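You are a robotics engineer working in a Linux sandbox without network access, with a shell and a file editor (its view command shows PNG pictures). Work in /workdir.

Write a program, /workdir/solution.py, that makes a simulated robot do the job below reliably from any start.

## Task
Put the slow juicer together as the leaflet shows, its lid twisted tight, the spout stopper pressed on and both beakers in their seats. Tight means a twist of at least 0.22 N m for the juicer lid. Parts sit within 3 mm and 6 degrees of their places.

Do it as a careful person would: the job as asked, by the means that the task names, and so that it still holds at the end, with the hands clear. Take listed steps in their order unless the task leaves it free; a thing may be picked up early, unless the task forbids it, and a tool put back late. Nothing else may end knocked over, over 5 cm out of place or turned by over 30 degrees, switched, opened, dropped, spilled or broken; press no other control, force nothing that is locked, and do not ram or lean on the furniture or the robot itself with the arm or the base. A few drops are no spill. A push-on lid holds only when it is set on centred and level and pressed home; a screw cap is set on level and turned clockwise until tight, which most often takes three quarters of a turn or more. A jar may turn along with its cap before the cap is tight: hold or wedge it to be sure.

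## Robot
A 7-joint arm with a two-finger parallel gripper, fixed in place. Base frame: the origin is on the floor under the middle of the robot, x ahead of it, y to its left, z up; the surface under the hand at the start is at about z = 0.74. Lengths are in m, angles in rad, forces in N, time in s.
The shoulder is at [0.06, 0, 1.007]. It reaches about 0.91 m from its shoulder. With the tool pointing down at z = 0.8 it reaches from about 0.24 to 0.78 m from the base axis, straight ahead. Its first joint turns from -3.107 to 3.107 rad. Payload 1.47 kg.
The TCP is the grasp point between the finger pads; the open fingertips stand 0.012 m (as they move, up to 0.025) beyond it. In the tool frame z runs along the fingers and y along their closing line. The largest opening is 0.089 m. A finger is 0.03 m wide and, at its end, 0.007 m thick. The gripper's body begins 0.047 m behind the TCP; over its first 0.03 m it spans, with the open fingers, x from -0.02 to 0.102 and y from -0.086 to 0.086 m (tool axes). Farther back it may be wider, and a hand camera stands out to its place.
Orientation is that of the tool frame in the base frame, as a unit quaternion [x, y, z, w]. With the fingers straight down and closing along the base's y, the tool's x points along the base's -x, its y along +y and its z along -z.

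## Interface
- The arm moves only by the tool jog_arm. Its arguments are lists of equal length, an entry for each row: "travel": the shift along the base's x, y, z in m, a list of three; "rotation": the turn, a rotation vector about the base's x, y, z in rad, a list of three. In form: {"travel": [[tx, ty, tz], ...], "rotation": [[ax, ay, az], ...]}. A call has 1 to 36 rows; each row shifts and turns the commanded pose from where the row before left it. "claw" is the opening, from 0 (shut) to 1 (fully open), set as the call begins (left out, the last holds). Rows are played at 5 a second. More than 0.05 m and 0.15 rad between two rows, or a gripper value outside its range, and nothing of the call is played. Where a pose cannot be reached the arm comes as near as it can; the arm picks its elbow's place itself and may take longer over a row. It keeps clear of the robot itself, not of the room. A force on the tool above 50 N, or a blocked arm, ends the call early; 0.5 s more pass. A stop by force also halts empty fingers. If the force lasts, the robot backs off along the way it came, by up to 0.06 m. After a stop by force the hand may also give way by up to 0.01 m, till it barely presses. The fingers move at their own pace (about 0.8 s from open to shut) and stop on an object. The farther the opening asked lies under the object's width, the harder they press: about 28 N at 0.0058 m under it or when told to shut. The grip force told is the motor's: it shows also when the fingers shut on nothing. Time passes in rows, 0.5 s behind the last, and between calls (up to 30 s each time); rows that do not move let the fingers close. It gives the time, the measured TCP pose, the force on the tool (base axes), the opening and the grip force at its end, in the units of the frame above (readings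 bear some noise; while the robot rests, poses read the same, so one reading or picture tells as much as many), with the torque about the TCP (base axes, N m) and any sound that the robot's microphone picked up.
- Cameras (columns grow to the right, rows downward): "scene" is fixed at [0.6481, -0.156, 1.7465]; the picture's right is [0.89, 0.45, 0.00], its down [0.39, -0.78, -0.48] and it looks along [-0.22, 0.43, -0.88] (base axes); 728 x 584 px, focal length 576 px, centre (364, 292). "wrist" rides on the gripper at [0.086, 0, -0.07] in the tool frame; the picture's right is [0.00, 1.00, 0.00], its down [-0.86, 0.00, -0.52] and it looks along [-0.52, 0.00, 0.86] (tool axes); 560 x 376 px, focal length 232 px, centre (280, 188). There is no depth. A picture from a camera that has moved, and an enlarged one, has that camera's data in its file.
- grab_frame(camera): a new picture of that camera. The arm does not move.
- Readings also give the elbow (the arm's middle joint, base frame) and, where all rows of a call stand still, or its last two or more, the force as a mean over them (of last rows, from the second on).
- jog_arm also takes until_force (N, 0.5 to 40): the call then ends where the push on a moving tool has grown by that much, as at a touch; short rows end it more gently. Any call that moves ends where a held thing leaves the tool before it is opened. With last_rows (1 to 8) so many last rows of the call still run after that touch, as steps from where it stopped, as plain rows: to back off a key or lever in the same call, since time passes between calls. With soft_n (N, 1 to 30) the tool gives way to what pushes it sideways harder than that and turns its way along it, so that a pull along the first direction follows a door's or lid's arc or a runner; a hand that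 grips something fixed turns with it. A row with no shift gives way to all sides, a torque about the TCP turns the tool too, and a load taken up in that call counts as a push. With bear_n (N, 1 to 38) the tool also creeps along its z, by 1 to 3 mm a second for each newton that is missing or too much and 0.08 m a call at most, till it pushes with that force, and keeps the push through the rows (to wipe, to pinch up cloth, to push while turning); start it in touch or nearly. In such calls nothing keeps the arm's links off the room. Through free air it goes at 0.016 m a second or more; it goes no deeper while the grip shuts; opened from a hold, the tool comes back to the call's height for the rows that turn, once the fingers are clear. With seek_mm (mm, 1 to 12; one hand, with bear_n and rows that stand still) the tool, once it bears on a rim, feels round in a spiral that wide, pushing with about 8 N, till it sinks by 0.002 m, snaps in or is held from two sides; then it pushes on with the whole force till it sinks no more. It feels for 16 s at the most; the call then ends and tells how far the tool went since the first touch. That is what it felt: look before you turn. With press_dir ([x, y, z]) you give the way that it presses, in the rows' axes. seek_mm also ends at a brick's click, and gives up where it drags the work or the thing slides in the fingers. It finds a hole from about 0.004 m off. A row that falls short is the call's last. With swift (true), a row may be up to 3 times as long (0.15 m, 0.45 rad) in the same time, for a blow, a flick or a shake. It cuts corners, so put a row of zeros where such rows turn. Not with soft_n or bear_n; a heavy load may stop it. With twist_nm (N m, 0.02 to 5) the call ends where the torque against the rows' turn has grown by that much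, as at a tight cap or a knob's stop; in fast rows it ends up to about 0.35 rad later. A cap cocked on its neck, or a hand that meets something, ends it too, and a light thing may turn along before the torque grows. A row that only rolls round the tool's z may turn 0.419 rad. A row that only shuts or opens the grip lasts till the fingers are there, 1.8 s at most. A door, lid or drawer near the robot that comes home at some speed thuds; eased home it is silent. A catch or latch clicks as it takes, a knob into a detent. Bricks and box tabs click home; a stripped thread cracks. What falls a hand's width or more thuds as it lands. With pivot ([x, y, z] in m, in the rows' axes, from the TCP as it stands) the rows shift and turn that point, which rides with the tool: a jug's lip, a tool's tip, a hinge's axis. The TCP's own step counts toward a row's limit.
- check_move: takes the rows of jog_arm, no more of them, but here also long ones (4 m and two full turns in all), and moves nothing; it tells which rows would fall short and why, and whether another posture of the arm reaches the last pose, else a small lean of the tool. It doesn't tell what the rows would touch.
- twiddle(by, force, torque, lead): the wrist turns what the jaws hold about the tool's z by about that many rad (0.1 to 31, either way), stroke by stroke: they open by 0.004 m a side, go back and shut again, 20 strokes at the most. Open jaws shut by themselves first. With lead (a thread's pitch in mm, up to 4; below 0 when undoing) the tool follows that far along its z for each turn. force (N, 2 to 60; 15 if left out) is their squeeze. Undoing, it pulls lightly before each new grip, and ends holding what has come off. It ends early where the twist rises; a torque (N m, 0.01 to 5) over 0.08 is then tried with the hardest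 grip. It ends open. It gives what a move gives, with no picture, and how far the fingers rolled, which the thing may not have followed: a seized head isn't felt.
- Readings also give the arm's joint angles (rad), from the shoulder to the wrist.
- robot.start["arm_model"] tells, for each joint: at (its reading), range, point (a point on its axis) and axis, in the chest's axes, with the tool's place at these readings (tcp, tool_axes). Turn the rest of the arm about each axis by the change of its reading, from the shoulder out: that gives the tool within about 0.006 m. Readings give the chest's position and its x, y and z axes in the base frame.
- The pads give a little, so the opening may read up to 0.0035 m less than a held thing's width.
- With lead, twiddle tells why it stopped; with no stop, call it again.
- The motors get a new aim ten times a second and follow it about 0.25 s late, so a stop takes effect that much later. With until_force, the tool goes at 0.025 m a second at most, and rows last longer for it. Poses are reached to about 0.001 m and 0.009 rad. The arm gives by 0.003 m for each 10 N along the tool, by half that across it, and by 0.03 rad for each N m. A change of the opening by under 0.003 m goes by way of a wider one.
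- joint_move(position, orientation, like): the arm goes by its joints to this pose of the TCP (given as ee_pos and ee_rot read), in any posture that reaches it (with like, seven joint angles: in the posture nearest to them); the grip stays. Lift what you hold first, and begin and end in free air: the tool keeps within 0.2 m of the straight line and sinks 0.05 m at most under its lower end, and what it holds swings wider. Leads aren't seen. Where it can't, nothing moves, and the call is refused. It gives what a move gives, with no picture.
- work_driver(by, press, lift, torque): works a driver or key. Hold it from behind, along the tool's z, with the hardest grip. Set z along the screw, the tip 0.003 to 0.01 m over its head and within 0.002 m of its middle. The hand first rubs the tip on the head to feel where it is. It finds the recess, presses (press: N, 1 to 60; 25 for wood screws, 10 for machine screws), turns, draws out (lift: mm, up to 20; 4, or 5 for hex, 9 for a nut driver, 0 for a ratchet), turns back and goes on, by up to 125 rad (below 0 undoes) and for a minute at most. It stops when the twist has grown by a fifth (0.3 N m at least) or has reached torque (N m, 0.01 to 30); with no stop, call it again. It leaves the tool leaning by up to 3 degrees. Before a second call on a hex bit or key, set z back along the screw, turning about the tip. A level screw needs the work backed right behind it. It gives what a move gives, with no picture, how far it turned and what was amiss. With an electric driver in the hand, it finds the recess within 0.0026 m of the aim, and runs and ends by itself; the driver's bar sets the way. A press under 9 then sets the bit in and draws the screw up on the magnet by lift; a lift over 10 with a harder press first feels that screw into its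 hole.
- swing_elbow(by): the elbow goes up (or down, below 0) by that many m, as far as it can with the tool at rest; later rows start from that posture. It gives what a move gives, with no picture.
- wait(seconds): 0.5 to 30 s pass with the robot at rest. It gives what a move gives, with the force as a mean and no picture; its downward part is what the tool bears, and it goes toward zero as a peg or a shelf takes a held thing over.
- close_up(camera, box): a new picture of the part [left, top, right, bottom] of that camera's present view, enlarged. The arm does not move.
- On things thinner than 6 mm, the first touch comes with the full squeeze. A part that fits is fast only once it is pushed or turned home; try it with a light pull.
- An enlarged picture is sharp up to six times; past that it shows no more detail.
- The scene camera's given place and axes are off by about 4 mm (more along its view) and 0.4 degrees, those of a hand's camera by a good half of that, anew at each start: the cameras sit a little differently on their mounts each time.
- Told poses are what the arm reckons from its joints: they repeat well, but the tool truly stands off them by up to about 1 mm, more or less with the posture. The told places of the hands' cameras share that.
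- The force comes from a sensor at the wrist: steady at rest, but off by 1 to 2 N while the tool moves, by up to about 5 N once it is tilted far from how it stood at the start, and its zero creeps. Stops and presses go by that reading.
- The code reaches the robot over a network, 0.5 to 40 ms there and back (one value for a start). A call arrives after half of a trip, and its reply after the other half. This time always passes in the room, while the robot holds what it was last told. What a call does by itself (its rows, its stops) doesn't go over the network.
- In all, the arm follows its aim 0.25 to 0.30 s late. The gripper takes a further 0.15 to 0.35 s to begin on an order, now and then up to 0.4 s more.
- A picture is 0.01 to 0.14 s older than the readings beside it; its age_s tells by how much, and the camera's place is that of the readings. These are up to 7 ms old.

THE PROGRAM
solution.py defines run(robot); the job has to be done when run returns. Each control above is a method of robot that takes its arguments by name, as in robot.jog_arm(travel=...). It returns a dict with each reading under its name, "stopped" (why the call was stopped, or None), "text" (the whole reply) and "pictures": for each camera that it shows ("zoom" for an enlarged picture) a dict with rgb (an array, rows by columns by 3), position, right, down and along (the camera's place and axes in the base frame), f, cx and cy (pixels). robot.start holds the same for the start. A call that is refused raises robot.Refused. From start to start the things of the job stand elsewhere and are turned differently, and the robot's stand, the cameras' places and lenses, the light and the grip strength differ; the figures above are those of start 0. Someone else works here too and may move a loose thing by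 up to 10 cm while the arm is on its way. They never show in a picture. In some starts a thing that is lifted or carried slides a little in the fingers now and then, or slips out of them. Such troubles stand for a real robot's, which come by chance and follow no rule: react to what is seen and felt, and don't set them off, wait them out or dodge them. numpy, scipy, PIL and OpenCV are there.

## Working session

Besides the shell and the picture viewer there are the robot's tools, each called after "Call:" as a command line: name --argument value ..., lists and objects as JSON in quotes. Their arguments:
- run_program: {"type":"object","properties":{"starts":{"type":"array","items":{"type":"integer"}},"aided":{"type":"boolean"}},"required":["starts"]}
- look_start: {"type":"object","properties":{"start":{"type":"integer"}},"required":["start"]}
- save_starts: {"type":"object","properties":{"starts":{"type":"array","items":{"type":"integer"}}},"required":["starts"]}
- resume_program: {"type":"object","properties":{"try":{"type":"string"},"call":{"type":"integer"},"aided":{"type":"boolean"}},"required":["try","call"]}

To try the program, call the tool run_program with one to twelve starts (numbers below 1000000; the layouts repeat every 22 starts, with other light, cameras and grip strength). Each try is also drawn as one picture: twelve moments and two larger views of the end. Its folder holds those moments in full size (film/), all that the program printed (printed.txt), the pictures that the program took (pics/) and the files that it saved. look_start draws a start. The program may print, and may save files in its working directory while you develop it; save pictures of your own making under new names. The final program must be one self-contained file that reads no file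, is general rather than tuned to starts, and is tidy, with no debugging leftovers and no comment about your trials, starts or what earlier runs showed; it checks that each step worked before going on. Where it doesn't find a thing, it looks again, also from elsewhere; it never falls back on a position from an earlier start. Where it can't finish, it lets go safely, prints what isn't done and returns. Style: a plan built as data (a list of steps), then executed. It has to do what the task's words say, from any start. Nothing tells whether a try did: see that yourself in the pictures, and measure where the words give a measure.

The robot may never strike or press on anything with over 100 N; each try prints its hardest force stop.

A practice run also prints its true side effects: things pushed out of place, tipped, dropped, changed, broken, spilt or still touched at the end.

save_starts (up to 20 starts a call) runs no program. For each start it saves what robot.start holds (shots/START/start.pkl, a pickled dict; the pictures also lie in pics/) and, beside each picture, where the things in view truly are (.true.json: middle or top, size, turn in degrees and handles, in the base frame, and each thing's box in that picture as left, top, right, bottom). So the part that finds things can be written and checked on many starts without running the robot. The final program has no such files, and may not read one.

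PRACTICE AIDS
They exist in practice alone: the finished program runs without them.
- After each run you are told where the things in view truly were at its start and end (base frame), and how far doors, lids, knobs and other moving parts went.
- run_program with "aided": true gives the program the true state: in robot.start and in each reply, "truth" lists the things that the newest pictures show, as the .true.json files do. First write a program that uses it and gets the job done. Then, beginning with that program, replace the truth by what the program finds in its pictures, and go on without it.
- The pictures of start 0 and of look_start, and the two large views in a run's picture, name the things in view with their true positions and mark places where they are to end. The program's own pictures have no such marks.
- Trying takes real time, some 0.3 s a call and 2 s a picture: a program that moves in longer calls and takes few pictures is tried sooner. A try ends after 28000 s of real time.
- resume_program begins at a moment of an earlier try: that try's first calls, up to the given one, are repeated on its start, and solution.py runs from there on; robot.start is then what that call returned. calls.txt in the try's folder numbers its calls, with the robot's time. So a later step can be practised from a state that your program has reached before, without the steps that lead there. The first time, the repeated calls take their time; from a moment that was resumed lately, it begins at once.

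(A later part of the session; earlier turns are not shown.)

```bash
cd /workdir; cat dev/plan.py dev/arm.py dev/bench.py
```

```text
# ---------------------------------------------------------------- the plan

# A grip closes on a width, with the fingertips at one height of the part, which ends at the other. With a radius it
# pinches a wall there. The wall may slope outward; a slope of 180 degrees takes the part from its foot.
# spare: the room at each open finger. past: how far the pads may reach past the part's axis.
Grip = namedtuple("Grip", "width tip end radius slope spare past azimuths", defaults=(0, 0, 7, 31, (0,)))
# A hold closes along one axis of the part, round a point (x, z), from any side; the fingertips go past that point.
Hold = namedtuple("Hold", "axis x z past")
# seen: the share of its edges that a picture has to show. righting, holds: the grips for it once it has fallen over.
# tilts: how it can be put down on the table, the handiest way first. turns: how many ways round it fits its seat.
# rest: how high it stands over the table in its stand. reversible: both of its ends are alike.
Part = namedtuple("Part", "shape colours seen grip righting holds tilts turns rest reversible",
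                  defaults=(None, (), (), (0,), 24, 0, False))
# seat: the part's place on its carrier (x, z). entry: how far over that it first meets other parts.
Step = namedtuple("Step", "action part carrier seat entry", defaults=(None, None, None))

BOWL_WALL = [side + angle for angle in range(-75, 76, 15) for side in (0, 180)]
BEAKER_GRIPS = (Grip(71, 45, 80),
                [Grip(71, 48, 80), Grip(66, 28, 0, slope=180)],
                [Hold("y", 0, 42, 10), Hold("z", 22, 40, 8)], (0, 87, 180))
PARTS = {
    "base": Part(BASE, ["cream", "black"], 0.42, turns=1),
    "leaflet": Part(LEAFLET, ["print"], 0.7, turns=1),
    "stand": Part(STAND, ["paper"], 0.5, turns=2),
    "loaded stand": Part(LOADED_STAND, ["yellow"], 0.45, turns=2),
    "pulp beaker": Part(PULP_BEAKER, ["black"], 0.6, *BEAKER_GRIPS),
    "juice beaker": Part(JUICE_BEAKER, ["teal"], 0.42, *BEAKER_GRIPS),
    "sieve": Part(SIEVE, ["green"], 0.55, Grip(58.8, 22.7, 31),
                  [Grip(76, 29, 12, slope=180, spare=6)],
                  [Hold("y", 0, 20, 10), Hold("z", 18, 15, 8)], (0, 50, 60, 72, 180)),
    "bowl": Part(BOWL, ["teal", "black"], 0.35, Grip(5.8, 27, 55, radius=50, azimuths=BOWL_WALL),
                 [], [Hold("y", -75, 10, 8), Hold("y", 80, 8, 8)], (0, 35, 50, 180), turns=1),
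    "stopper": Part(STOPPER, ["orange"], 0.55, Grip(20.8, 5, 19, spare=6),
                    [Grip(20.8, 2, 20, past=8.4), Grip(20.8, 18, 0, slope=180, past=8.4)],
                    [Hold("y", 0, 10, 7), Hold("z", 0, 10, 7)], (0, 90, 180)),
    "gate": Part(GATE, ["yellow"], 0.6, Grip(26, 21.5, 36, spare=6),
                 [Grip(26, 10, 36, spare=5, past=0.9)],
                 [Hold("y", 0, 18, 1), Hold("z", 0, 18, 1)], (90, 0), turns=2, rest=4, reversible=True),
    "ring": Part(RING, ["red"], 0.55, Grip(32, 4.5, 12, spare=3.5),
                 [Grip(32, 1.5, 12, past=14)],
                 [Hold("y", 0, 8, 4), Hold("y", 10, 8, 4), Hold("z", 8, 6, 6)], (0, 90), reversible=True),
    "cage": Part(CAGE, ["green", "green"], 0.42, Grip(6.8, 53, 66, radius=43.6, spare=5),
                 [Grip(6.8, 47, 66, radius=43.6), Grip(10.5, 15, 0, radius=41.8, slope=180)],
                 [Hold("z", 40, 33, 8)], (0, 90, 180)),
    "basket": Part(BASKET, ["black", "black"], 0.5, Grip(81.4, 68.5, 82),
                   [Grip(81.4, 58, 82), Grip(66, 25, 0, slope=180)],
                   [Hold("y", 0, 44, 10), Hold("z", 26, 41, 8)], (0, 80, 180)),
    "auger": Part(AUGER, ["brown", "brown"], 0.36, Grip(17.2, 69.5, 83),
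                  [Grip(17.2, 67.5, 83)], [Hold("y", 0, 83, 7)], (0, 84)),
    "lid": Part(LID, ["teal"], 0.38, Grip(40, 68, 100),
                [Grip(40, 68, 100), Grip(6.7, 24, 0, radius=53.6, slope=180)],
                [Hold("y", 0, 82, 10)], (0, 94, 132, 180)),
    "hopper": Part(HOPPER, ["cream"], 0.55, Grip(5, 25, 40, radius=29.6, slope=41, spare=5),
                   [Grip(48.4, 13, 0, slope=180)], [Hold("y", 0, -1, 10)], (0, 63, 75, 180)),
    "pusher": Part(PUSHER, ["black"], 0.5, Grip(21.8, 62, 85, spare=5),
                   [Grip(21.8, 56, 85, past=20), Grip(28.8, 28, 0, slope=180, past=14)],
                   [Hold("y", 0, 26, 8), Hold("y", 0, 68, 7)], (0, 84, 180)),
}
CUPS = ("pulp beaker", "juice beaker", "sieve", "bowl", "cage", "basket", "hopper")

PLAN = [
    Step("limber up", "the arm"),
    Step("spot", "leaflet"),
    Step("measure", "base"),
    Step("survey", "the table"),
    Step("set in", "pulp beaker", "base", (-106.3, 13), 3),
    Step("set in", "juice beaker", "base", (106.3, 13), 3),
    Step("set in", "sieve", "juice beaker", (0, 62), 18),
    Step("set in", "bowl", "base", (0, 115), 36),
    Step("press on", "stopper", "bowl", (85.9, 15.8), 11),
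    Step("set in", "gate", "bowl", (-86.8, 4), 18),
    Step("set in", "ring", "bowl", (0, 5.3), 50),
    Step("set in", "cage", "bowl", (0, 5.3), 50),
    Step("set in", "basket", "bowl", (0, 5.3), 66),
    Step("set in", "auger", "basket", (0, 14), 68),
    Step("set in", "lid", "bowl", (0, 51.5), 52),
    Step("tighten", "lid", "bowl", (0, 47.4)),
    Step("set in", "hopper", "lid", (0, 85.5), 15),
    Step("set in", "pusher", "hopper", (0, -27.3), 68),
    Step("stand clear", "of the juicer"),
]


def seating(name):
    """The step that brings a part to its seat."""
    return next(step for step in PLAN if step.part == name)
# ---------------------------------------------------------------- hand and arm

SHOULDER = np.array([0.06, 0.0, 1.007])
UPPER_ARM, FOREARM = 0.2977, 0.3512
FULL_GAP = 0.089
PAD_HALF_WIDTH = 15.5 * MM
DOWN = np.diag([1.0, -1.0, -1.0])

PALM = (Laid(Prism([(-21, -47), (21, -47), (38, -153), (-38, -153)], -52, 52), pose(R=turn([np.pi / 2, 0, 0]))),
        tube(0, 40, -250, -153), block(76, 108, -13, 13, -96, -62, clear=True),
        block(36, 80, -5, 5, -124, -85, clear=True),
        block(-56, -33, -20, 20, -117, -77))


class Trouble(Exception):
    """A step did not go as planned and has to be taken up again."""


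def fingertip(gap):
    """How far the fingertips stand beyond the TCP at this opening."""
    return (np.sqrt(55 ** 2 - (gap / MM / 2 - 8.9) ** 2) - 30) * MM


@lru_cache(None)
def hand_at(gap_mm):
    h, t = gap_mm / 2, fingertip(gap_mm * MM) / MM
    swing = np.arcsin(35.5 / 55) - np.arcsin((h - 8.9) / 55)
    y, z = 35 + 52 * np.cos(swing) - 22 * np.sin(swing), -90 + 52 * np.sin(swing) + 22 * np.cos(swing)
    outlines = [([(h, t), (h + 7, t), (h + 7, t - 38), (h, t - 38)], 15.5),
                ([(h + 7, t - 7), (h + 14, t - 7), (h + 16, t - 38), (h + 7, t - 38)], 13),
                ([(h + 3, t - 38), (h + 18, t - 38), (y, z + 3), (y, z - 5), (35, -90), (14, -75)], 14)]
    return Shape(*PALM, *(slab([(side * a, b) for a, b in corners], half)
                          for corners, half in outlines for side in (1, -1)))


def hand(gap):
    return hand_at(int(np.clip(round(gap / MM), 0, 89)))


def bearing(point):
    return float(np.arctan2(point[1] - SHOULDER[1], point[0] - SHOULDER[0]))


def span(point):
    return float(np.hypot(point[0] - SHOULDER[0], point[1] - SHOULDER[1]))


Posture = namedtuple("Posture", "elbow wrist forearm stretch swivel bend roll")


def posture(T):
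    """How the arm stands, elbow up, with its tool at T."""
    z = T[:3, 2]
    flange = T[:3, 3] - 0.247 * z - SHOULDER
    forearm = flange
    for _ in range(5):
        out = unit(forearm - (forearm @ z) * z)
        wrist = flange - 0.076 * out
        stretch = np.linalg.norm(wrist)
        d = np.clip(stretch, 0.1, UPPER_ARM + FOREARM - 1e-4)
        level = unit(wrist * [1, 1, 0])
        slope = np.arcsin(wrist[2] / stretch) - np.arccos((FOREARM ** 2 + d ** 2 - UPPER_ARM ** 2) / (2 * FOREARM * d))
        forearm = np.cos(slope - 0.2225) * level + np.sin(slope - 0.2225) * UP
    elbow = wrist - FOREARM * (np.cos(slope) * level + np.sin(slope) * UP)
    side = np.cross(UP, level)
    swivel = np.arctan2(z @ side, z @ np.cross(side, forearm))
    return Posture(elbow + SHOULDER, wrist + SHOULDER, forearm, stretch, swivel, np.arccos(forearm @ z),
                   np.arctan2(out @ T[:3, 1] * -1, out @ T[:3, 0]))


def reachable(T):
    arm = posture(T)
    return 0.2 < arm.stretch < 0.64 and abs(arm.swivel) < 2.1 and 0.22 < arm.bend < 2.7 and abs(arm.roll) < 2.85


def polar(T):
    """A tool pose as bearing, distance and height, with its lean and roll as seen along that bearing."""
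    angle = bearing(T[:3, 3])
    R = turn([0, 0, -angle]) @ T[:3, :3] @ DOWN
    lean = unit(np.cross(UP, R[:, 2])) * np.arccos(np.clip(R[2, 2], -1, 1))
    return np.array([angle, span(T[:3, 3]), T[2, 3], lean[0], lean[1], yaw_of(turn(-lean) @ R)])


def from_polar(angle, distance, height, lean_x=0.0, lean_y=0.0, roll=0.0):
    position = [SHOULDER[0] + distance * np.cos(angle), SHOULDER[1] + distance * np.sin(angle), height]
    return pose(position, turn([0, 0, angle]) @ turn([lean_x, lean_y, 0]) @ turn([0, 0, roll]) @ DOWN)


def sweep(corners, step=0.04, twist=0.125):
    """Tool poses along a way through polar corners, starting and ending gently."""
    corners = np.array(corners)
    legs = np.diff(corners, axis=0)
    shift = np.linalg.norm(np.c_[legs[:, 0] * np.maximum(corners[1:, 1], corners[:-1, 1]), legs[:, 1:3]], axis=1)
    spin = np.hypot(legs[:, 0] + legs[:, 5], np.linalg.norm(legs[:, 3:5], axis=1))
    poses = []
    for start, leg, rows in zip(corners, legs, np.maximum(shift / step, spin / twist)):
        if rows > 0.003:
            pace = np.r_[0.5, np.ones(int(np.ceil(rows - 1))), 0.5] if rows > 1 else np.ones(1)
            poses += [from_polar(*(start + share * leg)) for share in np.cumsum(pace) / pace.sum()]
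    return poses


def within_reach(T, height=None, distance=np.inf):
    """T at this height and no farther out than this, drawn in until the arm can reach it."""
    place = polar(T)
    place[1:3] = min(place[1], distance), place[2] if height is None else height
    while place[1] > 0.3 and posture(from_polar(*place)).stretch > 0.63:
        place[1] -= 5 * MM
    return from_polar(*place)


def body(tool, gap, step):
    """Points on the hand and along the forearm, which bulges to one side at the wrist, and the radius of each."""
    arm, skin, back = posture(tool), hand(gap).surface(step), np.linspace(0, 0.34, 9)
    bulge = arm.wrist + 0.055 * unit(np.cross(tool[:3, 2], arm.forearm))
    links = np.r_[np.linspace(apply(tool, [0, 0, -0.247]), arm.wrist, 3), bulge - np.outer(back[:3], arm.forearm),
                  arm.wrist - np.outer(back, arm.forearm)]
    return np.r_[apply(tool, skin), links], np.r_[2 * MM * (skin[:, 2] < -45 * MM), np.full(6, 0.055), 0.055 + back / 8]


class Arm:
    """Moves the tool along given poses and takes the hand camera's pictures."""

    def __init__(self, robot):
        self.robot = robot
        self.reading = robot.start
        self.correction = np.eye(4)
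        self.offsets = []
        self.heard = ""
        self.rested = True
        self.wide = View(robot.start["pictures"]["wrist"])
        self.align(self.wide)
        self.aim = self.tool

    def told(self):
        return pose(self.reading["ee_pos"], Rotation.from_quat(self.reading["ee_rot"]).as_matrix())

    def align(self, view):
        """Keeps the readings of the tool's pose in step with the finer ones that come with pictures."""
        self.tool, told = view.tool, self.told()
        self.offsets.append(np.r_[view.tool[:3, 3] - told[:3, 3], rotvec(view.tool[:3, :3] @ told[:3, :3].T)])

    def take(self, reading, aim):
        """Takes in a reply. The joints stick a little, so the commanded pose is trusted more than one reading."""
        self.reading, self.rested = reading, False
        self.heard += " " + str(reading.get("heard") or "")
        offset, told = np.median(self.offsets, 0), self.told()
        self.tool = pose(told[:3, 3] + offset[:3], turn(offset[3:]) @ told[:3, :3])
        sound = not reading["stopped"] and apart(aim, self.tool) < 2.5 * MM
        self.aim = between(aim, self.tool, 0.3) if sound else self.tool

    @property
    def gap(self):
        return self.reading["finger_gap"]

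    @property
    def time(self):
        return self.reading["t"]

    @property
    def twist(self):
        return self.reading["moment"][2]

    def follow(self, poses, **how):
        """Plays the poses as rows; tells whether they ended at the force or the twist that was asked for."""
        for first in range(0, len(poses), 36):
            rows = [self.aim, *poses[first:first + 36]]
            self.take(self.robot.jog_arm(
                travel=[(b - a)[:3, 3].tolist() for a, b in zip(rows, rows[1:])],
                rotation=[rotvec(b[:3, :3] @ a[:3, :3].T).round(9).tolist() for a, b in zip(rows, rows[1:])],
                **how), rows[-1])
            if self.reading["stopped"]:
                if "asked" not in self.reading["stopped"]:
                    raise Trouble(self.reading["stopped"].split(";")[0])
                return True
            if "bear_n" not in how and (apart(rows[-1], self.tool) > 8 * MM or angle_between(rows[-1], self.tool) > 0.08):
                raise Trouble("the arm fell short of its goal")
        return False

    def raise_elbow(self):
        """The elbow drifts aside as the arm moves; this brings it back to where the ways were planned with it."""
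        if self.reading["elbow"][2] < posture(self.aim).elbow[2] - 5 * MM:
            self.take(self.robot.swing_elbow(by=0.3), self.aim)

    def line(self, goal, step=0.02, **how):
        rows = int(max(apart(self.aim, goal) / step, angle_between(self.aim, goal) / 0.08)) + 1
        return self.follow([between(self.aim, goal, (k + 1) / rows) for k in range(rows)], **how)

    def settle(self, goal):
        """Goes to a goal close by; a small bob frees the joints as long as the tool stands beside it."""
        self.line(goal, 0.01)
        for _ in range(3):
            if np.linalg.norm((self.tool - goal)[:2, 3]) > 0.45 * MM:
                self.follow([shifted(goal, 4 * MM * UP), goal])

    def claw(self, gap):
        self.follow([self.aim], claw=float(np.clip(gap / FULL_GAP, 0, 1)))

    def overview(self):
        return View(self.robot.grab_frame(camera="scene")["pictures"]["scene"])

    def look(self, points=None):
        """A picture of the hand's camera, enlarged round these points if there are any."""
        if not self.rested:
            self.take(self.robot.wait(seconds=0.5), self.aim)
            self.rested = True
        if points is None:
            picture = self.robot.grab_frame(camera="wrist")["pictures"]["wrist"]
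        else:
            whole = self.wide.size
            pixels = self.wide.project(points, self.tool @ CAMERA_MOUNT @ self.correction)
            low, high = (np.clip(p, 0, whole) for p in (pixels.min(0), pixels.max(0)))
            size = whole * np.clip(np.max((high - low + 16) / whole), 0.2, 1)
            corner = np.clip((low + high - size) / 2, 0, whole - size)
            box = [int(round(c)) for c in (*corner, *(corner + size))]
            picture = self.robot.close_up(camera="wrist", box=box)["pictures"]["zoom"]
        view = View(picture, self.correction)
        self.align(view)
        view.hand = [(hand(self.gap), view.tool)]
        return view

# ---------------------------------------------------------------- what is known of the table

ON_TABLE = np.array([10 * MM, 10 * MM, 0.5 * MM, 0, 0, 0.1])
ON_CARRIER = np.array([3 * MM, 3 * MM, 1 * MM, 0.003, 0.003, 0.02])
ROUGHLY = np.array([20 * MM, 20 * MM, 4 * MM, 0, 0, 0.2])
ANYHOW = np.array([10 * MM, 10 * MM, 10 * MM, 0.01, 0.01, 0.1])
ANY_WAY_UP = np.array([10 * MM, 10 * MM, 10 * MM, 0.3, 0.3, 0.3])
IN_SEAT = np.array([0.6 * MM, 0.6 * MM, 3 * MM, 0.02, 0.02, 0.05])
NEAR_SEAT = np.array([5 * MM, 5 * MM, 5 * MM, 0.1, 0.1, 0.1])
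SLID = np.array([0.2 * MM, 0.3 * MM, 3 * MM, 0.003, 0.004, 0.01])
SWUNG = np.array([0.7 * MM, 0.5 * MM, 3 * MM, 0.03, 0.03, 0.02])


class Bench:
    """The poses of the things, which of them is seated on which, which have to be looked for and which fell."""

    def __init__(self):
        self.poses = {}
        self.carriers = {}
        self.lost = set(PARTS) & {step.part for step in PLAN}
        self.fallen = set()
        self.tried = {name: [] for name in PARTS}
        self.edge = None

    def riders(self, name):
        return [n for rider, carrier in self.carriers.items() if carrier == name for n in (rider, *self.riders(rider))]

    def move(self, name, T):
        """Gives a thing a new pose; what is seated on it goes along."""
        for rider in self.riders(name):
            self.poses[rider] = T @ inverse(self.poses[name]) @ self.poses[rider]
        self.poses[name] = T

    def found(self, name, T):
        self.move(name, T)
        if PARTS[name].rest and name not in self.fallen:
            self.poses["stand"] = shifted(T, -PARTS[name].rest * MM * UP)
        self.lost.discard(name)
        self.fallen.discard(name)

    def fell(self, name, T):
        """Notes that a thing lies somewhere near T, any way up."""
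        self.poses[name] = T
        self.carriers.pop(name, None)
        self.lost.add(name)
        self.fallen.add(name)

    def middle(self, name):
        return apply(self.poses[name], PARTS[name].shape.middle)

    def margin(self, point):
        """How far inside the table's edge a point lies."""
        return cv2.pointPolygonTest(self.edge, (float(point[0]), float(point[1])), True)

    def seat(self, step):
        carrier = self.poses[step.carrier]
        return upright(apply(carrier, np.array([step.seat[0], 0, step.seat[1]]) * MM), yaw_of(carrier))

    def home(self, name):
        """The seat of a part, if what carries it is in place."""
        step = seating(name)
        return self.seat(step) if step.carrier in ("base", *self.carriers) else None

    def hollows(self, name):
        """Where a part may have dropped into something: its own seat, and the cups that stand on the table or the base."""
        cups = [self.poses[cup] for cup in CUPS if cup not in {name, *self.lost} and standing(self.poses[cup])
                and self.carriers.get(cup, "base") == "base"]
        return [T for T in (self.home(name), *cups) if T is not None]

    def is_home(self, name):
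        home = nearest_turn(name, self.home(name), self.poses[name])
        return apart(home, self.poses[name]) < 2 * MM and angle_between(home, self.poses[name]) < 0.06

    def things(self, *without):
        return [(PARTS[name].shape, T) for name, T in self.poses.items() if name not in {*without, *self.lost}]

    def is_taken(self, name, T):
        """Tells whether a thing at this pose would lie mostly within another."""
        skin = apply(T, PARTS[name].shape.surface(max(4 * MM, PARTS[name].shape.radius / 12)))
        return any(np.mean(shape.distance(apply(inverse(place), skin)) < 0.7 * MM) > 0.5
                   for shape, place in self.things(name, *self.riders(name)))

    def top(self):
        """The height of the juicer as far as it is built."""
        return max(self.poses[n][2, 3] + PARTS[n].shape.height for n in ["base", *self.carriers])

    def rooms(self, points, radii, *without):
        """The room between these balls and each thing near them; less of it is needed over the table."""
        rooms = [0.05 if "table" in without else 2 * (points[:, 2] - radii - TABLE).min()]
        low, high = points.min(0) - 0.1, points.max(0) + 0.1
        for shape, T in self.things(*without):
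            middle = apply(T, shape.middle)
            if np.linalg.norm(middle - np.clip(middle, low, high)) < shape.radius:
                local = apply(inverse(T), points)
                near = np.all(np.abs(local - shape.middle) < shape.half + radii[:, None] + 0.04, 1)
                if near.any():
                    rooms.append((shape.distance(local[near]) - radii[near]).min())
        return np.array(rooms)

    def relief(self, margin, *without):
        """A function that gives the height of what stands within this margin of each point."""
        heights, cell = np.full((320, 320), TABLE, np.float32), 5 * MM

        def cells(points):
            return tuple(np.clip((points[:, :2] + 0.4) / cell, 0, 319).astype(int).T)

        for shape, T in self.things(*without):
            points = apply(T, shape.surface(cell))
            np.maximum.at(heights, cells(points), points[:, 2])
        heights = cv2.dilate(heights, cv2.getStructuringElement(cv2.MORPH_ELLIPSE, (2 * int(margin / cell) + 1,) * 2))
        return lambda points: heights[cells(points)]

    def fit(self, views, name, T, sigmas, spans=np.zeros(6), frame=None):
        """Where the views show a thing near T, and the share of its edges that they show there."""
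        part = PARTS[name]
        if frame is None:
            frame = T if standing(T) else pose(apply(T, part.shape.middle))
            sigmas, spans = (np.r_[v[:5], v[5] * (part.turns < 24 or not standing(T))] for v in (sigmas, spans))
        for view in views:
            view.blinds = self.things(name)
        kept = refine(views, part.shape, T, frame, sigmas)
        starts, step = search(views, part.shape, T, frame, spans) if np.any(spans) else ((), 0)
        others = [refine(views, part.shape, start, frame, sigmas, (2 * step, 1.2 * MM, 0.7 * MM)) for start in starts]
        return max([kept, *others], key=lambda fit: fit[1] + 0.02 * (fit is kept))
```

```bash
cd /workdir; cat dev/ways.py
```

```text
# ---------------------------------------------------------------- grasps and ways

CEILING = TABLE + 0.125
LIFT = 35 * MM
RANK = 30
GENTLE = np.radians([0, 8, 16, 24, 32, 40])
STEEP = np.radians([40, -40, 48, -48, 32, -32, 56, -56, 24, -24, 64, -64, 12, -12, 0])

# pose: the tool in the part's frame. away: the way out of the grasp, in the tool's frame.
# pivot: how far behind the fingertips the part is held. steep: it is a grasp for a part that has fallen over.
Grasp = namedtuple("Grasp", "pose away width opening depth pivot steep cost")


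def grasps(grip, steep=False):
    """The ways to take a part, with the hand tilted about its closing line; below zero the camera changes sides."""
    width, depth = grip.width * MM, (grip.end - grip.tip) / np.cos(np.radians(grip.slope)) * MM
    for tilt, azimuth, side in product(STEEP if steep else GENTLE, grip.azimuths, (1, -1) if grip.radius else (1,)):
        wall = upright((0, 0, 0), np.radians(azimuth)) @ pose(
            [0, side * grip.radius * MM, grip.tip * MM], turn([-side * np.radians(grip.slope), 0, 0]))
        R, half = turn([0, -abs(tilt), 0]) @ DOWN, PAD_HALF_WIDTH * np.cos(tilt)
        back = max(np.clip(0.3 * depth / max(np.tan(abs(tilt)), 1e-3), 6 * MM, half), 2 * half - grip.past * MM)
        tcp = [-back, 0, 0] + PAD_HALF_WIDTH * R[:, 0] - fingertip(width - 2 * MM) * R[:, 2]
        tool = wall @ pose(tcp, R) @ (HALF_TURN if tilt < 0 else np.eye(4))
        if back * np.tan(abs(tilt)) < depth - 1 * MM or grip.past < 2:
            yield Grasp(tool, -UP if steep and not grip.radius else wall[:3, 2] @ tool[:3, :3], width,
                        min(width + 2 * grip.spare * MM, FULL_GAP), depth, depth / 2, steep,
                        2 + ((abs(tilt) - 0.75) / 0.2) ** 2 if steep else (tilt / 0.25) ** 2)


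def backed(tool, grasp, margin):
    """The tool's pose once it has drawn back from the grasp, this far beyond the part."""
    return tool @ pose((grasp.depth + margin) * grasp.away)


def righting_grasps(name):
    return [grasp for grip in PARTS[name].righting for grasp in grasps(grip, steep=True)]


def side_grasps(name):
    """The ways to take a part by its holds, from every side on which the hand fits round it."""
    surface = PARTS[name].shape.surface(3 * MM)
    for hold, angle, way in product(PARTS[name].holds, np.arange(16) * np.pi / 8, (np.eye(4), HALF_TURN)):
        R = turn([np.pi / 2 * (hold.axis == "z"), 0, 0]) @ turn([0, angle, 0])
        tips = pose(np.array([hold.x, 0, hold.z]) * MM + hold.past * MM * R[:, 2], R) @ way
        x, y, z = apply(inverse(tips), surface).T
        passed = (abs(x) < PAD_HALF_WIDTH) & (z < 0)
        width = np.ptp(y[passed])
        opening = min(width + 10 * MM, FULL_GAP)
        tool = tips @ pose([0, y[passed].min() + width / 2, -fingertip(width - 2 * MM)])
        if opening > width + 6 * MM and hand(opening).distance(apply(inverse(tool), surface)).min() > 2.5 * MM:
            yield Grasp(tool, -UP, width, opening, -z[passed].min(), hold.past * MM, True, 8)


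def strain(tool):
    """What it costs the arm to stand at this pose; endless where it cannot."""
    arm = posture(tool)
    if not (0.21 < arm.stretch < 0.636 and abs(arm.swivel) < 1.8 and 0.28 < arm.bend < 2.6 and abs(arm.roll) < 2.6):
        return np.inf
    return ((max(arm.stretch - 0.60, 0) / 0.03) ** 2 + (max(0.27 - arm.stretch, 0) / 0.05) ** 2
            + 0.1 * arm.roll ** 2 + 0.5 * arm.swivel ** 4)


def crowding(rooms, wanted):
    """What these rooms cost; the first one is that over the table, which the fingers may come close to."""
    return np.inf if rooms.min() < 1.0 * MM else float(np.sum((3 * np.maximum(1 - rooms[1:] / wanted, 0) ** 2) ** 2))


def turnings(name, T):
    """The poses in which the part looks the same as at T."""
    part = PARTS[name]
    ends = [T, T @ over_end(part.shape)] if part.reversible else [T]
    return [end @ upright((0, 0, 0), 2 * np.pi * k / part.turns) for end in ends for k in range(part.turns)]


def best_pose(bench, name, grasp, poses, rise, limit=np.inf):
    """The one of these poses of the part at which the hand can work best with this grasp, after its cost."""
    options = []
    for k, T in enumerate(poses):
        tool = T @ grasp.pose
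        if tool[2, 2] < -0.3 and hand(grasp.width).heights(tool)[0] > TABLE:
            again = sum(apart(tool, old) < 8 * MM and angle_between(tool, old) < 0.3 for old in bench.tried[name])
            options.append((max(strain(tool), strain(shifted(tool, rise * UP))) + 4 * again, k, T))
    best = limit, None
    for cost, _, T in sorted(options):
        if cost >= best[0]:
            break
        points, radii = body(T @ grasp.pose, grasp.opening, 5 * MM)
        away = grasp.depth * (T @ grasp.pose)[:3, :3] @ grasp.away
        shifts = [k * away for k in (0, 0.5, 1)] + [k * rise * UP for k in (0.33, 0.67, 1)] + [0.08 * UP, 0.11 * UP]
        cost += crowding(bench.rooms(np.concatenate([points + s for s in shifts]), np.tile(radii, 8), name), 0.02)
        if cost < best[0]:
            best = cost, T
    return best if best[1] is not None else (np.inf, None)


def best_grasp(bench, name, choices, goals=()):
    """The grasp that serves best where the part lies and at the goals (pose, rise), and the part's pose for it."""
    best = np.inf, None, None
    for grasp in choices:
        cost = grasp.cost
        for T, rise in (*goals, (bench.poses[name], LIFT)):
            if cost < best[0]:
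                more, turned = best_pose(bench, name, grasp, turnings(name, T), rise, best[0] - cost)
                cost += more
        if cost < best[0]:
            best = cost, grasp, turned
    return best[1:]


def settings(name, grasp):
    """The ways to set down a part in this grasp, the handiest first: their ranks and its poses over the origin.

    The last resort is to let it go at a slant under the hand, so that it topples into another position.
    """
    for rank, tilt in enumerate(PARTS[name].tilts):
        for T in sorted(turnings(name, PARTS[name].shape.lying(tilt)), key=lambda T: abs((T @ grasp.pose)[2, 1])):
            tool = T @ grasp.pose
            if (tool[2, 2] < -0.37 and (not tilt or abs(tool[2, 1]) < 0.2)
                    and all(hand(gap).heights(tool)[0] > 0.5 * MM for gap in (grasp.width, grasp.opening))):
                yield rank, T
                break
    shape, T = PARTS[name].shape, pose(R=turn([0, 0.4, 0]) @ DOWN) @ inverse(grasp.pose)
    lowest = min(shape.heights(T)[0], hand(grasp.width).heights(T @ grasp.pose)[0] - 1 * MM)
    yield len(PARTS[name].tilts), shifted(T, -np.r_[apply(T, shape.middle)[:2], lowest])


def rank_of(name, grasp):
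    return next(settings(name, grasp))[0]


@lru_cache(None)
def moving_grasps(name):
    """All grasps of a part; the less handily it can be set down with one, the more that costs."""
    grip = PARTS[name].grip
    choices = [*grasps(grip), *grasps(grip, steep=True), *righting_grasps(name), *side_grasps(name)]
    return sorted((grasp._replace(cost=grasp.cost + RANK * rank_of(name, grasp)) for grasp in choices),
                  key=lambda grasp: grasp.cost)


def free_spots(bench, name, radius):
    """Places on the table with room for a part, the roomiest and nearest first."""
    spots = []
    for angle, distance in product(np.arange(-0.3, 1.9, 0.05), np.arange(0.40, 0.72, 0.025)):
        foot = from_polar(angle, distance, TABLE)[:3, 3]
        column = foot + np.outer([0.005, 0.05, 0.1], UP)
        room = min(shape.distance(apply(inverse(T), column)).min() for shape, T in bench.things(name))
        room = min(room, bench.margin(foot) - 0.04) - radius
        if room > 6 * MM:
            spots.append((abs(distance - 0.54) / 4 - min(room, 0.12), foot))
    return [foot for _, foot in sorted(spots, key=itemgetter(0))[:60]]


def best_spot(bench, name, grasp):
    """A free place of the table at which the held part can be set down, and be taken up again if it has to lie."""
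    for rank, attitude in settings(name, grasp):
        skin = apply(attitude, PARTS[name].shape.surface(6 * MM))
        follow_up = [g for g in moving_grasps(name) if g.cost < RANK * max(rank, 1) and g.cost % RANK < 3][:12]
        best = np.inf, None
        for order, foot in enumerate(free_spots(bench, name, np.linalg.norm(skin[:, :2], axis=1).min())):
            if 0.3 * order + 3 > best[0]:
                break
            for place in (upright(foot, yaw) for yaw in np.arange(16) * np.pi / 8):
                T = place @ attitude
                cost = 0.3 * order + best_pose(bench, name, grasp, [T], LIFT, best[0])[0]
                if cost < best[0]:
                    cost += crowding(bench.rooms(apply(place, skin), np.full(len(skin), 5 * MM), name, "table"), 0.02)
                if cost < best[0] and not standing(attitude) and rank < len(PARTS[name].tilts):
                    cost += min([20] + [best_pose(bench, name, g, turnings(name, T), LIFT, 20)[0] for g in follow_up])
                if cost < best[0]:
                    best = cost, T
        if best[1] is not None:
            return best[1]
    raise Trouble(f"there is no free place for the {name}")


def best_stroke(bench, name):
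    """The grasp, the part's pose at the start and the angle of the longest clockwise turn that the arm can give."""
    middle = bench.poses[name][:3, 3]
    starts = [upright(middle, bearing(middle) + angle) for angle in np.arange(2.4, -2.5, -0.2)]
    for grasp in grasps(PARTS[name].grip):
        free = [T for T in starts if np.isfinite(strain(backed(T @ grasp.pose, grasp, 15 * MM)))]
        if len(free) > 6:
            return grasp, free[0], 0.2 * (len(free) - 1)
    raise Trouble(f"the arm cannot turn the {name} where it stands")


def viewpoints(bench, target, distance):
    """Tool poses from which the hand's camera looks at a point from three sides."""
    for roll in (-2.0, 0, 2.0):
        for lean, farther in product((0, 0.25, 0.5, 0.75, -0.25), (0, 0.06)):
            tool = from_polar(bearing(target), 0, 0, lean_y=-lean, roll=roll)
            tool = shifted(tool, target - apply(tool @ CAMERA_MOUNT, (distance + farther) * UP))
            if np.isfinite(strain(tool)) and bench.rooms(*body(tool, FULL_GAP, 12 * MM)).min() > 0.025:
                yield tool
                break


def high_ways(start, goal, skin, floor):
    """Ways on which the points of the skin stay over the floor: up, across and down again."""
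    level = max(start[2, 3], goal[2, 3], *(floor + T[2, 3] - apply(T, skin)[:, 2].min() for T in (start, goal)))
    for rise, distance in product((0, 0.04, 0.08, 0.13, 0.19), (np.inf, 0.58, 0.48, 0.38)):
        yield 5 * rise, [start, *(within_reach(T, level + rise, distance) for T in (start, goal)), goal]


def risk(bench, relief, points):
    """What it would cost to lose a load here: it tumbles from a height or off other things, then it may roll away."""
    margin, distance = bench.margin(points.mean(0)), span(points.mean(0))
    tumble = 0.1 + 6 * (points[:, 2].min() - TABLE) + min(4 * np.mean(relief(points) > TABLE + 8 * MM), 1)
    return tumble * (0.6 + 2 * max(1 - margin / 0.2, 0) + 10 * max(distance - 0.62, 0)) + 3 * (margin < 0.04)


def low_way(bench, start, goal, skin, carried, relief):
    """The way of least risk for the carried points on which the skin follows the relief; it changes lanes for that."""
    def cleared(T):
        points = apply(T, skin)
        return shifted(T, np.max(np.maximum(relief(points) + 0.025, TABLE + LIFT) - points[:, 2]) * UP)

    first, last = polar(start), polar(goal)
    lanes, side = np.arange(-16, 17), 0.012 * unit(np.cross(UP, (goal - start)[:3, 3]))
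    shares = np.linspace(0, 1, int(max(apart(start, goal) / 0.025, abs(last - first)[3:].max() / 0.09)) + 2)
    grid = [[cleared(shifted(from_polar(*(first + s * (last - first))), lane * side)) for lane in lanes] for s in shares]
    totals, sources = np.where(lanes, np.inf, 0), []
    for row in grid[1:]:
        options = totals[:, None] + 0.15 * (lanes[:, None] - lanes) ** 2
        sources.append(options.argmin(0))
        totals = options.min(0) + [risk(bench, relief, apply(T, carried)) + 5 * (not reachable(T)) for T in row]
    taken = [len(lanes) // 2]
    for source in sources[::-1]:
        taken.append(source[taken[-1]])
    line = [row[lane] for row, lane in zip(grid, taken[::-1])]
    return [start, *map(within_reach, line, maximum_filter1d([T[2, 3] for T in line], 3)), goal]


def carried_by(load):
    """Points on a load, in the tool's frame; a load is a part's name and its pose in the tool, or empty."""
    return apply(load[1], PARTS[load[0]].shape.surface(10 * MM)) if load else np.zeros((0, 3))


def clearance(bench, tool, gap, load):
    (points, radii), carried = body(tool, gap, 12 * MM), apply(tool, carried_by(load))
    return bench.rooms(np.r_[points, carried], np.r_[radii, np.zeros(len(carried))], *load[:1])


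def best_way(bench, start, goal, gap, load, floor):
    """Tool poses from start to goal that keep clear of everything, or None."""
    carried = carried_by(load)
    skin = np.r_[hand(gap).surface(12 * MM), carried]
    reliefs = [bench.relief(margin, load[0]) for margin in (0.015, 0.025, 0.04)] if load and floor > TABLE else []
    ways = []
    for cost, corners in [*high_ways(start, goal, skin, floor),
                          *((0, low_way(bench, start, goal, skin, carried, relief)) for relief in reliefs)]:
        way = sweep([polar(T) for T in corners])
        if reliefs:
            cost += 25 * np.mean([risk(bench, reliefs[0], apply(tool, carried)) for tool in (start, *way)])
        ways.append((cost + 0.1 * len(way), way))
    best = np.inf, None
    for cost, way in sorted(ways, key=itemgetter(0)):
        for tool in way[:-1]:
            if cost >= best[0]:
                break
            rooms = clearance(bench, tool, gap, load)
            price = crowding(rooms, 0.028 if reliefs else 0.04) + 100 * (not reachable(tool)) + 10 * (rooms[0] < 0.03)
            cost += min(price, 200) if apart(start, tool) < 0.03 else price
        if cost < best[0]:
            best = cost, way
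    return best[1]


def nearest_turn(name, T, like):
    """T turned about its axis, as far as the part's symmetry allows, to come nearest to another pose."""
    turns, angle = PARTS[name].turns, yaw_of(inverse(T) @ like)
    if turns < 24:
        angle = np.round(angle * turns / (2 * np.pi)) * 2 * np.pi / turns
    return T @ upright((0, 0, 0), angle)
```

```bash
cd /workdir; sed -n 1,260p dev/job.py
```

```text
# ---------------------------------------------------------------- the job

# Bearing and distance of the places on the table that the hand's camera looks down on in a search.
LOOKOUTS = [(0.75, 0.6), (0.3, 0.56), (1.2, 0.56), (0.75, 0.44), (-0.1, 0.65), (1.6, 0.65), (0.5, 0.68), (1.0, 0.68)]
FAIR = 0.75
ATTEMPTS = 10
PATIENCE = 1200
TWIST = 0.38
PINCH = 12 * MM


class Job:
    def __init__(self, robot):
        self.arm = Arm(robot)
        self.bench = Bench()
        self.held = self.grasp = self.in_hand = None
        self.way_out = None

    # ---- moving

    @property
    def load(self):
        return (self.held, self.in_hand) if self.held else ()

    def travel(self, goal, floor=CEILING, **how):
        """Goes to a pose by a free way. Where the hand is hemmed in, it first edges toward more room."""
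        gap = max(self.arm.gap, how.get("claw", 0) * FULL_GAP)
        for _ in range(3):
            way = best_way(self.bench, self.arm.aim, goal, gap, self.load, floor)
            if way is not None:
                if self.arm.follow(way, **how):
                    raise Trouble("something is in the way")
                return self.arm.raise_elbow()
            steps = [shifted(self.arm.aim, 0.025 * np.r_[side, 0.5]) for side in COMPASS]
            self.arm.line(max(steps, key=lambda T: clearance(self.bench, T, gap, self.load).min() - (not reachable(T))),
                          5 * MM, until_force=8)
        raise Trouble("there is no free way for the arm")

    def approach(self, goal, **how):
        self.travel(goal, TABLE, until_force=8, **how)

    def hover(self, tool, height, **how):
        """Goes over this pose, with the lowest point of the hand and its load at this height."""
        points = np.r_[hand(0).surface(12 * MM), carried_by(self.load)]
        self.travel(within_reach(tool, tool[2, 3] + height - apply(tool, points)[:, 2].min()), **how)

    def overlook(self, angle, distance):
        self.travel(from_polar(angle, np.clip(distance - 0.1, 0.34, 0.58), TABLE + 0.42, lean_y=-0.54), TABLE + 0.2)

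    # ---- seeing

    def look_at(self, *names, margin=0.0):
        if self.held:
            self.bench.poses[self.held] = self.arm.tool @ self.in_hand
        return self.picture([(name, self.bench.poses[name]) for name in names], margin)

    def picture(self, things, margin):
        points = np.concatenate([apply(T, PARTS[name].shape.surface(8 * MM)) for name, T in things])
        view = self.arm.look(np.concatenate([points + margin * np.r_[way, 0] for way in COMPASS[::4]]))
        if self.held:
            self.bench.poses[self.held] = view.tool @ self.in_hand
        return view

    def sightings(self, wide, name, closer=True):
        """Poses at which a wide view's colours suggest a standing thing, each after how well its edges bear that out."""
        looks = "loaded stand" if PARTS[name].rest else name
        part = PARTS[looks]
        shift = max(15 * MM, part.shape.radius / 4.5)
        spans = np.array([shift, shift, 0, 0, 0, 0.25 if part.turns == 1 else 0.4])
        for guess in candidates(wide, self.bench, name):
            view = self.picture([(looks, guess)], shift) if closer else wide
            T, share = max((self.bench.fit([view], looks, guess @ upright((0, 0, 0), angle), ROUGHLY, spans)
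                            for angle in (np.arange(4) * np.pi / 4 if part.turns == 2 else [0])), key=itemgetter(1))
            if name == "base" and name in self.bench.poses and abs(yaw_of(inverse(T) @ self.bench.poses[name])) > np.pi / 2:
                T = T @ HALF_TURN
            if not self.bench.is_taken(name, T):
                yield share / part.seen, upright(np.r_[T[:2, 3], guess[2, 3]], yaw_of(T))

    def examinations(self, wide, name, visited):
        """The like for a part that may lie any way up, on the table or on other things; no place is visited twice."""
        shape, home = PARTS[name].shape, self.bench.home(name)
        places = [(apply(guess, shape.middle), 0.02) for guess in candidates(wide, self.bench, name)]
        last = self.bench.middle(name) if name in self.bench.poses else None
        if last is not None:
            places.insert(1, (np.r_[last[:2], TABLE + 0.04], 0.05))
        if home is not None:
            over_seat = last is not None and np.linalg.norm((last - home[:3, 3])[:2]) < 0.06
            places.insert(0 if over_seat else len(places), (apply(home, shape.middle) + 0.025 * UP, 0.05))
        for middle, spread in places:
            for _ in range(2):
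                if any(np.linalg.norm(middle - old) < 6 * MM for old in visited):
                    break
                visited.append(middle)
                views = []
                for tool in viewpoints(self.bench, middle, 0.19 + shape.radius):
                    self.travel(tool, claw=1.0)
                    views.append(self.arm.look(middle + (shape.radius + spread + 0.02) * np.r_[np.eye(3), -np.eye(3)]))
                merit, T = any_pose(views, self.bench, name, middle, spread) if len(views) > 1 else (0, None)
                if merit > 0.6:
                    yield merit, T
                    middle, spread = apply(T, shape.middle), 0.02

    def find(self, *names):
        """Searches for the lost ones of these things, first near where they were last, then lying any way up."""
        def lost():
            return sorted((name for name in names if name in self.bench.lost), key=self.bench.fallen.__contains__)

        last = [self.bench.middle(name) for name in lost() if name in self.bench.poses]
        best, visited = {name: (FAIR, None) for name in names}, {name: [] for name in names}
        for _ in range(2):
            for lookout in [(bearing(p), span(p)) for p in last] + LOOKOUTS:
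                if not lost():
                    return
                self.overlook(*lookout)
                wide = self.arm.look()
                for name in lost():
                    fallen = name in self.bench.fallen
                    for merit, T in self.examinations(wide, name, visited[name]) if fallen else self.sightings(wide, name):
                        best[name] = max(best[name], (merit, T), key=MERIT)
                        if merit >= 1:
                            self.bench.found(name, T)
                            break
            for name in lost():
                if PARTS[name].grip and name not in self.bench.fallen:
                    self.bench.fallen.add(name)
                    best[name] = FAIR, None
                elif best[name][1] is None:
                    raise Trouble(f"the {name} is nowhere to be seen")
                else:
                    self.bench.found(name, best[name][1])

    def track(self, view, name, shift):
        """Updates a loose thing from a view; gives how far it stands from where it was thought to be.

        One view tells less of a lying part than the three did that found it, so it counts only if the part has moved.
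        """
        old, points = self.bench.poses[name], PARTS[name].shape.surface(8 * MM)
        T, share = self.bench.fit([view], name, old, ON_TABLE, np.array([shift, shift, 0, 0, 0, 0.2]))
        moved = np.linalg.norm(apply(T, points) - apply(old, points), axis=1).max()
        if share < (0.85 if standing(old) else 0.6) * PARTS[name].seen or (moved > 6 * MM and not standing(old)):
            self.bench.lost.add(name)
            if not standing(old) or old[2, 3] > TABLE + 8 * MM:
                self.bench.fallen.add(name)
            self.find(name)
            return np.inf
        if not standing(old):
            return 0
        self.bench.move(name, T)
        return moved

    def check_hold(self, view):
        """Measures how the part sits in the fingers: it slides downward, and it may swing, above all in a pinch."""
        closing, steep, T = view.tool[:3, 1], self.grasp.steep, view.tool @ self.in_hand
        level = unit(np.cross(UP, closing))
        frame = pose(apply(view.tool, [0, 0, fingertip(self.arm.gap) - self.grasp.pivot]),
                     np.c_[level, closing, np.cross(level, closing)])

        def fit(start, sigmas, shifts, turns):
            return self.bench.fit([view], self.held, start, sigmas, np.r_[np.multiply(shifts, MM), turns], frame)

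        if self.grasp.width < PINCH:
            searches = [((2, 0, 12), (0, 0.8, 0.15)), ((0, 1, 12), (0.06, 0, 0.15)), ((2, 1, 1), (0.03, 0.15, 0.06))]
            for shifts, turns in searches[not steep:]:
                T, share = fit(T, SWUNG, shifts, turns)
        else:
            slid = fit(T, SLID + np.eye(6)[0] * steep * MM, (2 * steep, 0, max(12, self.grasp.depth / MM)), (0, 0, 0))
            swung = fit(T, SWUNG, (2, 0, 12), (0, 0.8 if steep else 0.15, 0))
            T, share = swung if swung[1] > slid[1] + 0.12 else slid
        seen = share >= 0.7 * PARTS[self.held].seen
        if seen:
            self.in_hand, self.bench.poses[self.held] = inverse(view.tool) @ T, T
        return seen

    def check_seat(self, step):
        """Tells whether the part is seen in its seat, in doubt from two sides, and notes where it is seen."""
        name, part = step.part, PARTS[step.part]
        home = self.bench.poses[name] = nearest_turn(name, self.bench.seat(step), self.bench.poses[name])
        views = []
        for sigmas, shift in ((IN_SEAT, 0), (NEAR_SEAT, 4 * MM)):
            if views:
                roll = polar(self.arm.aim)[5]
                self.hover(from_polar(bearing(home[:3, 3]), span(home[:3, 3]), TABLE, roll=roll - np.copysign(1.8, roll)),
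                           max(self.bench.top(), home[2, 3] + part.shape.height) + 0.03)
            views.append(self.look_at(name, step.carrier))
            T, share = self.bench.fit(views, name, home, sigmas, np.array([shift, shift, 6 * MM + shift, 0, 0, 0]))
            off = np.linalg.norm(apply(T, part.shape.middle) - apply(home, part.shape.middle))
            self.note("seated", (inverse(home) @ T)[:3, 3], f"lean {np.degrees(lean_of(T)):.1f} share {share:.2f}")
            if share >= 0.8 * part.seen and off < 2 * MM + shift / 4 and angle_between(home, T) < 0.08:
                self.bench.poses[name] = upright(np.r_[T[:2, 3], home[2, 3]], yaw_of(T))
                return True
        self.bench.poses[name] = T
        if share < 0.8 * part.seen:
            self.bench.fell(name, home)
        return False

    # ---- handling

    def holds(self):
        return bool(self.held) and -4.5 * MM < self.arm.gap - self.grasp.width < 2.5 * MM and self.arm.gap > 1 * MM

    def take_hold(self, name, grasp, T):
        """Goes down round the part from just over it and shuts the fingers."""
        self.way_out = self.arm.aim
        self.arm.line(backed(T @ grasp.pose, grasp, 6 * MM))
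        if self.arm.line(T @ grasp.pose, 4 * MM, until_force=5):
            self.bench.fell(name, T)
            raise Trouble(f"the fingers met something on their way round the {name}")
        self.arm.claw(0)
        self.held, self.grasp, self.in_hand = name, grasp, inverse(self.arm.tool) @ T
        self.in_hand[1, 3] = inverse(grasp.pose)[1, 3]
        if not self.holds():
            raise Trouble(f"the fingers did not close on the {name}")

    def let_go(self):
        self.bench.poses[self.held] = self.arm.tool @ self.in_hand
        self.held = self.way_out = None
        self.arm.claw(self.grasp.opening)
        self.arm.line(backed(self.arm.aim, self.grasp, 15 * MM), 0.01)

    def pick(self, name, grasp, T, rise):
        """Looks at the part twice on the way to it and lifts it; tells whether it stayed where it had been seen."""
        low, high = PARTS[name].shape.heights(T)
        self.bench.tried[name].append(T @ grasp.pose)
        self.bench.poses[name] = T
        self.hover(T @ grasp.pose, max(CEILING, high + 0.025), claw=grasp.opening / FULL_GAP)
        if self.track(self.look_at(name, margin=0.02), name, 12 * MM) > 15 * MM:
            return False
        T = nearest_turn(name, self.bench.poses[name], T)
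        self.approach(backed(T @ grasp.pose, grasp, 15 * MM))
        if self.track(self.look_at(name, margin=0.005), name, 4 * MM) > 5 * MM:
            return False
        self.take_hold(name, grasp, nearest_turn(name, self.bench.poses[name], T))
        self.way_out = None
        if low < TABLE + 8 * MM:
            self.arm.line(shifted(self.arm.aim, LIFT * UP), 0.012)
        elif self.arm.line(shifted(self.arm.aim, max(LIFT, rise) * UP), 5 * MM, until_force=10):
            self.let_go()
            self.bench.fell(name, self.bench.poses[name])
            raise Trouble(f"the {name} is stuck")
        if not self.holds():
            raise Trouble(f"the {name} slipped out of the fingers")
        return True

    def fetch(self, step):
        """Picks a part up so that it can go to its seat; where no grasp serves for both, it is righted or moved first."""
        name, part, rise = step.part, PARTS[step.part], step.entry * MM + 5 * MM
        for _ in range(ATTEMPTS):
            self.find(name)
            choices = grasps(part.grip) if standing(self.bench.poses[name]) else righting_grasps(name) if part.rest else []
            grasp, T = best_grasp(self.bench, name, choices, [(self.bench.seat(step), rise)])
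            if grasp is None:
                self.move_aside(name, rise)
            elif self.pick(name, grasp, T, rise):
                return
        raise Trouble(f"the {name} could not be picked up for its seat")

    def move_aside(self, name, rise):
        grasp, T = best_grasp(self.bench, name, moving_grasps(name))
```

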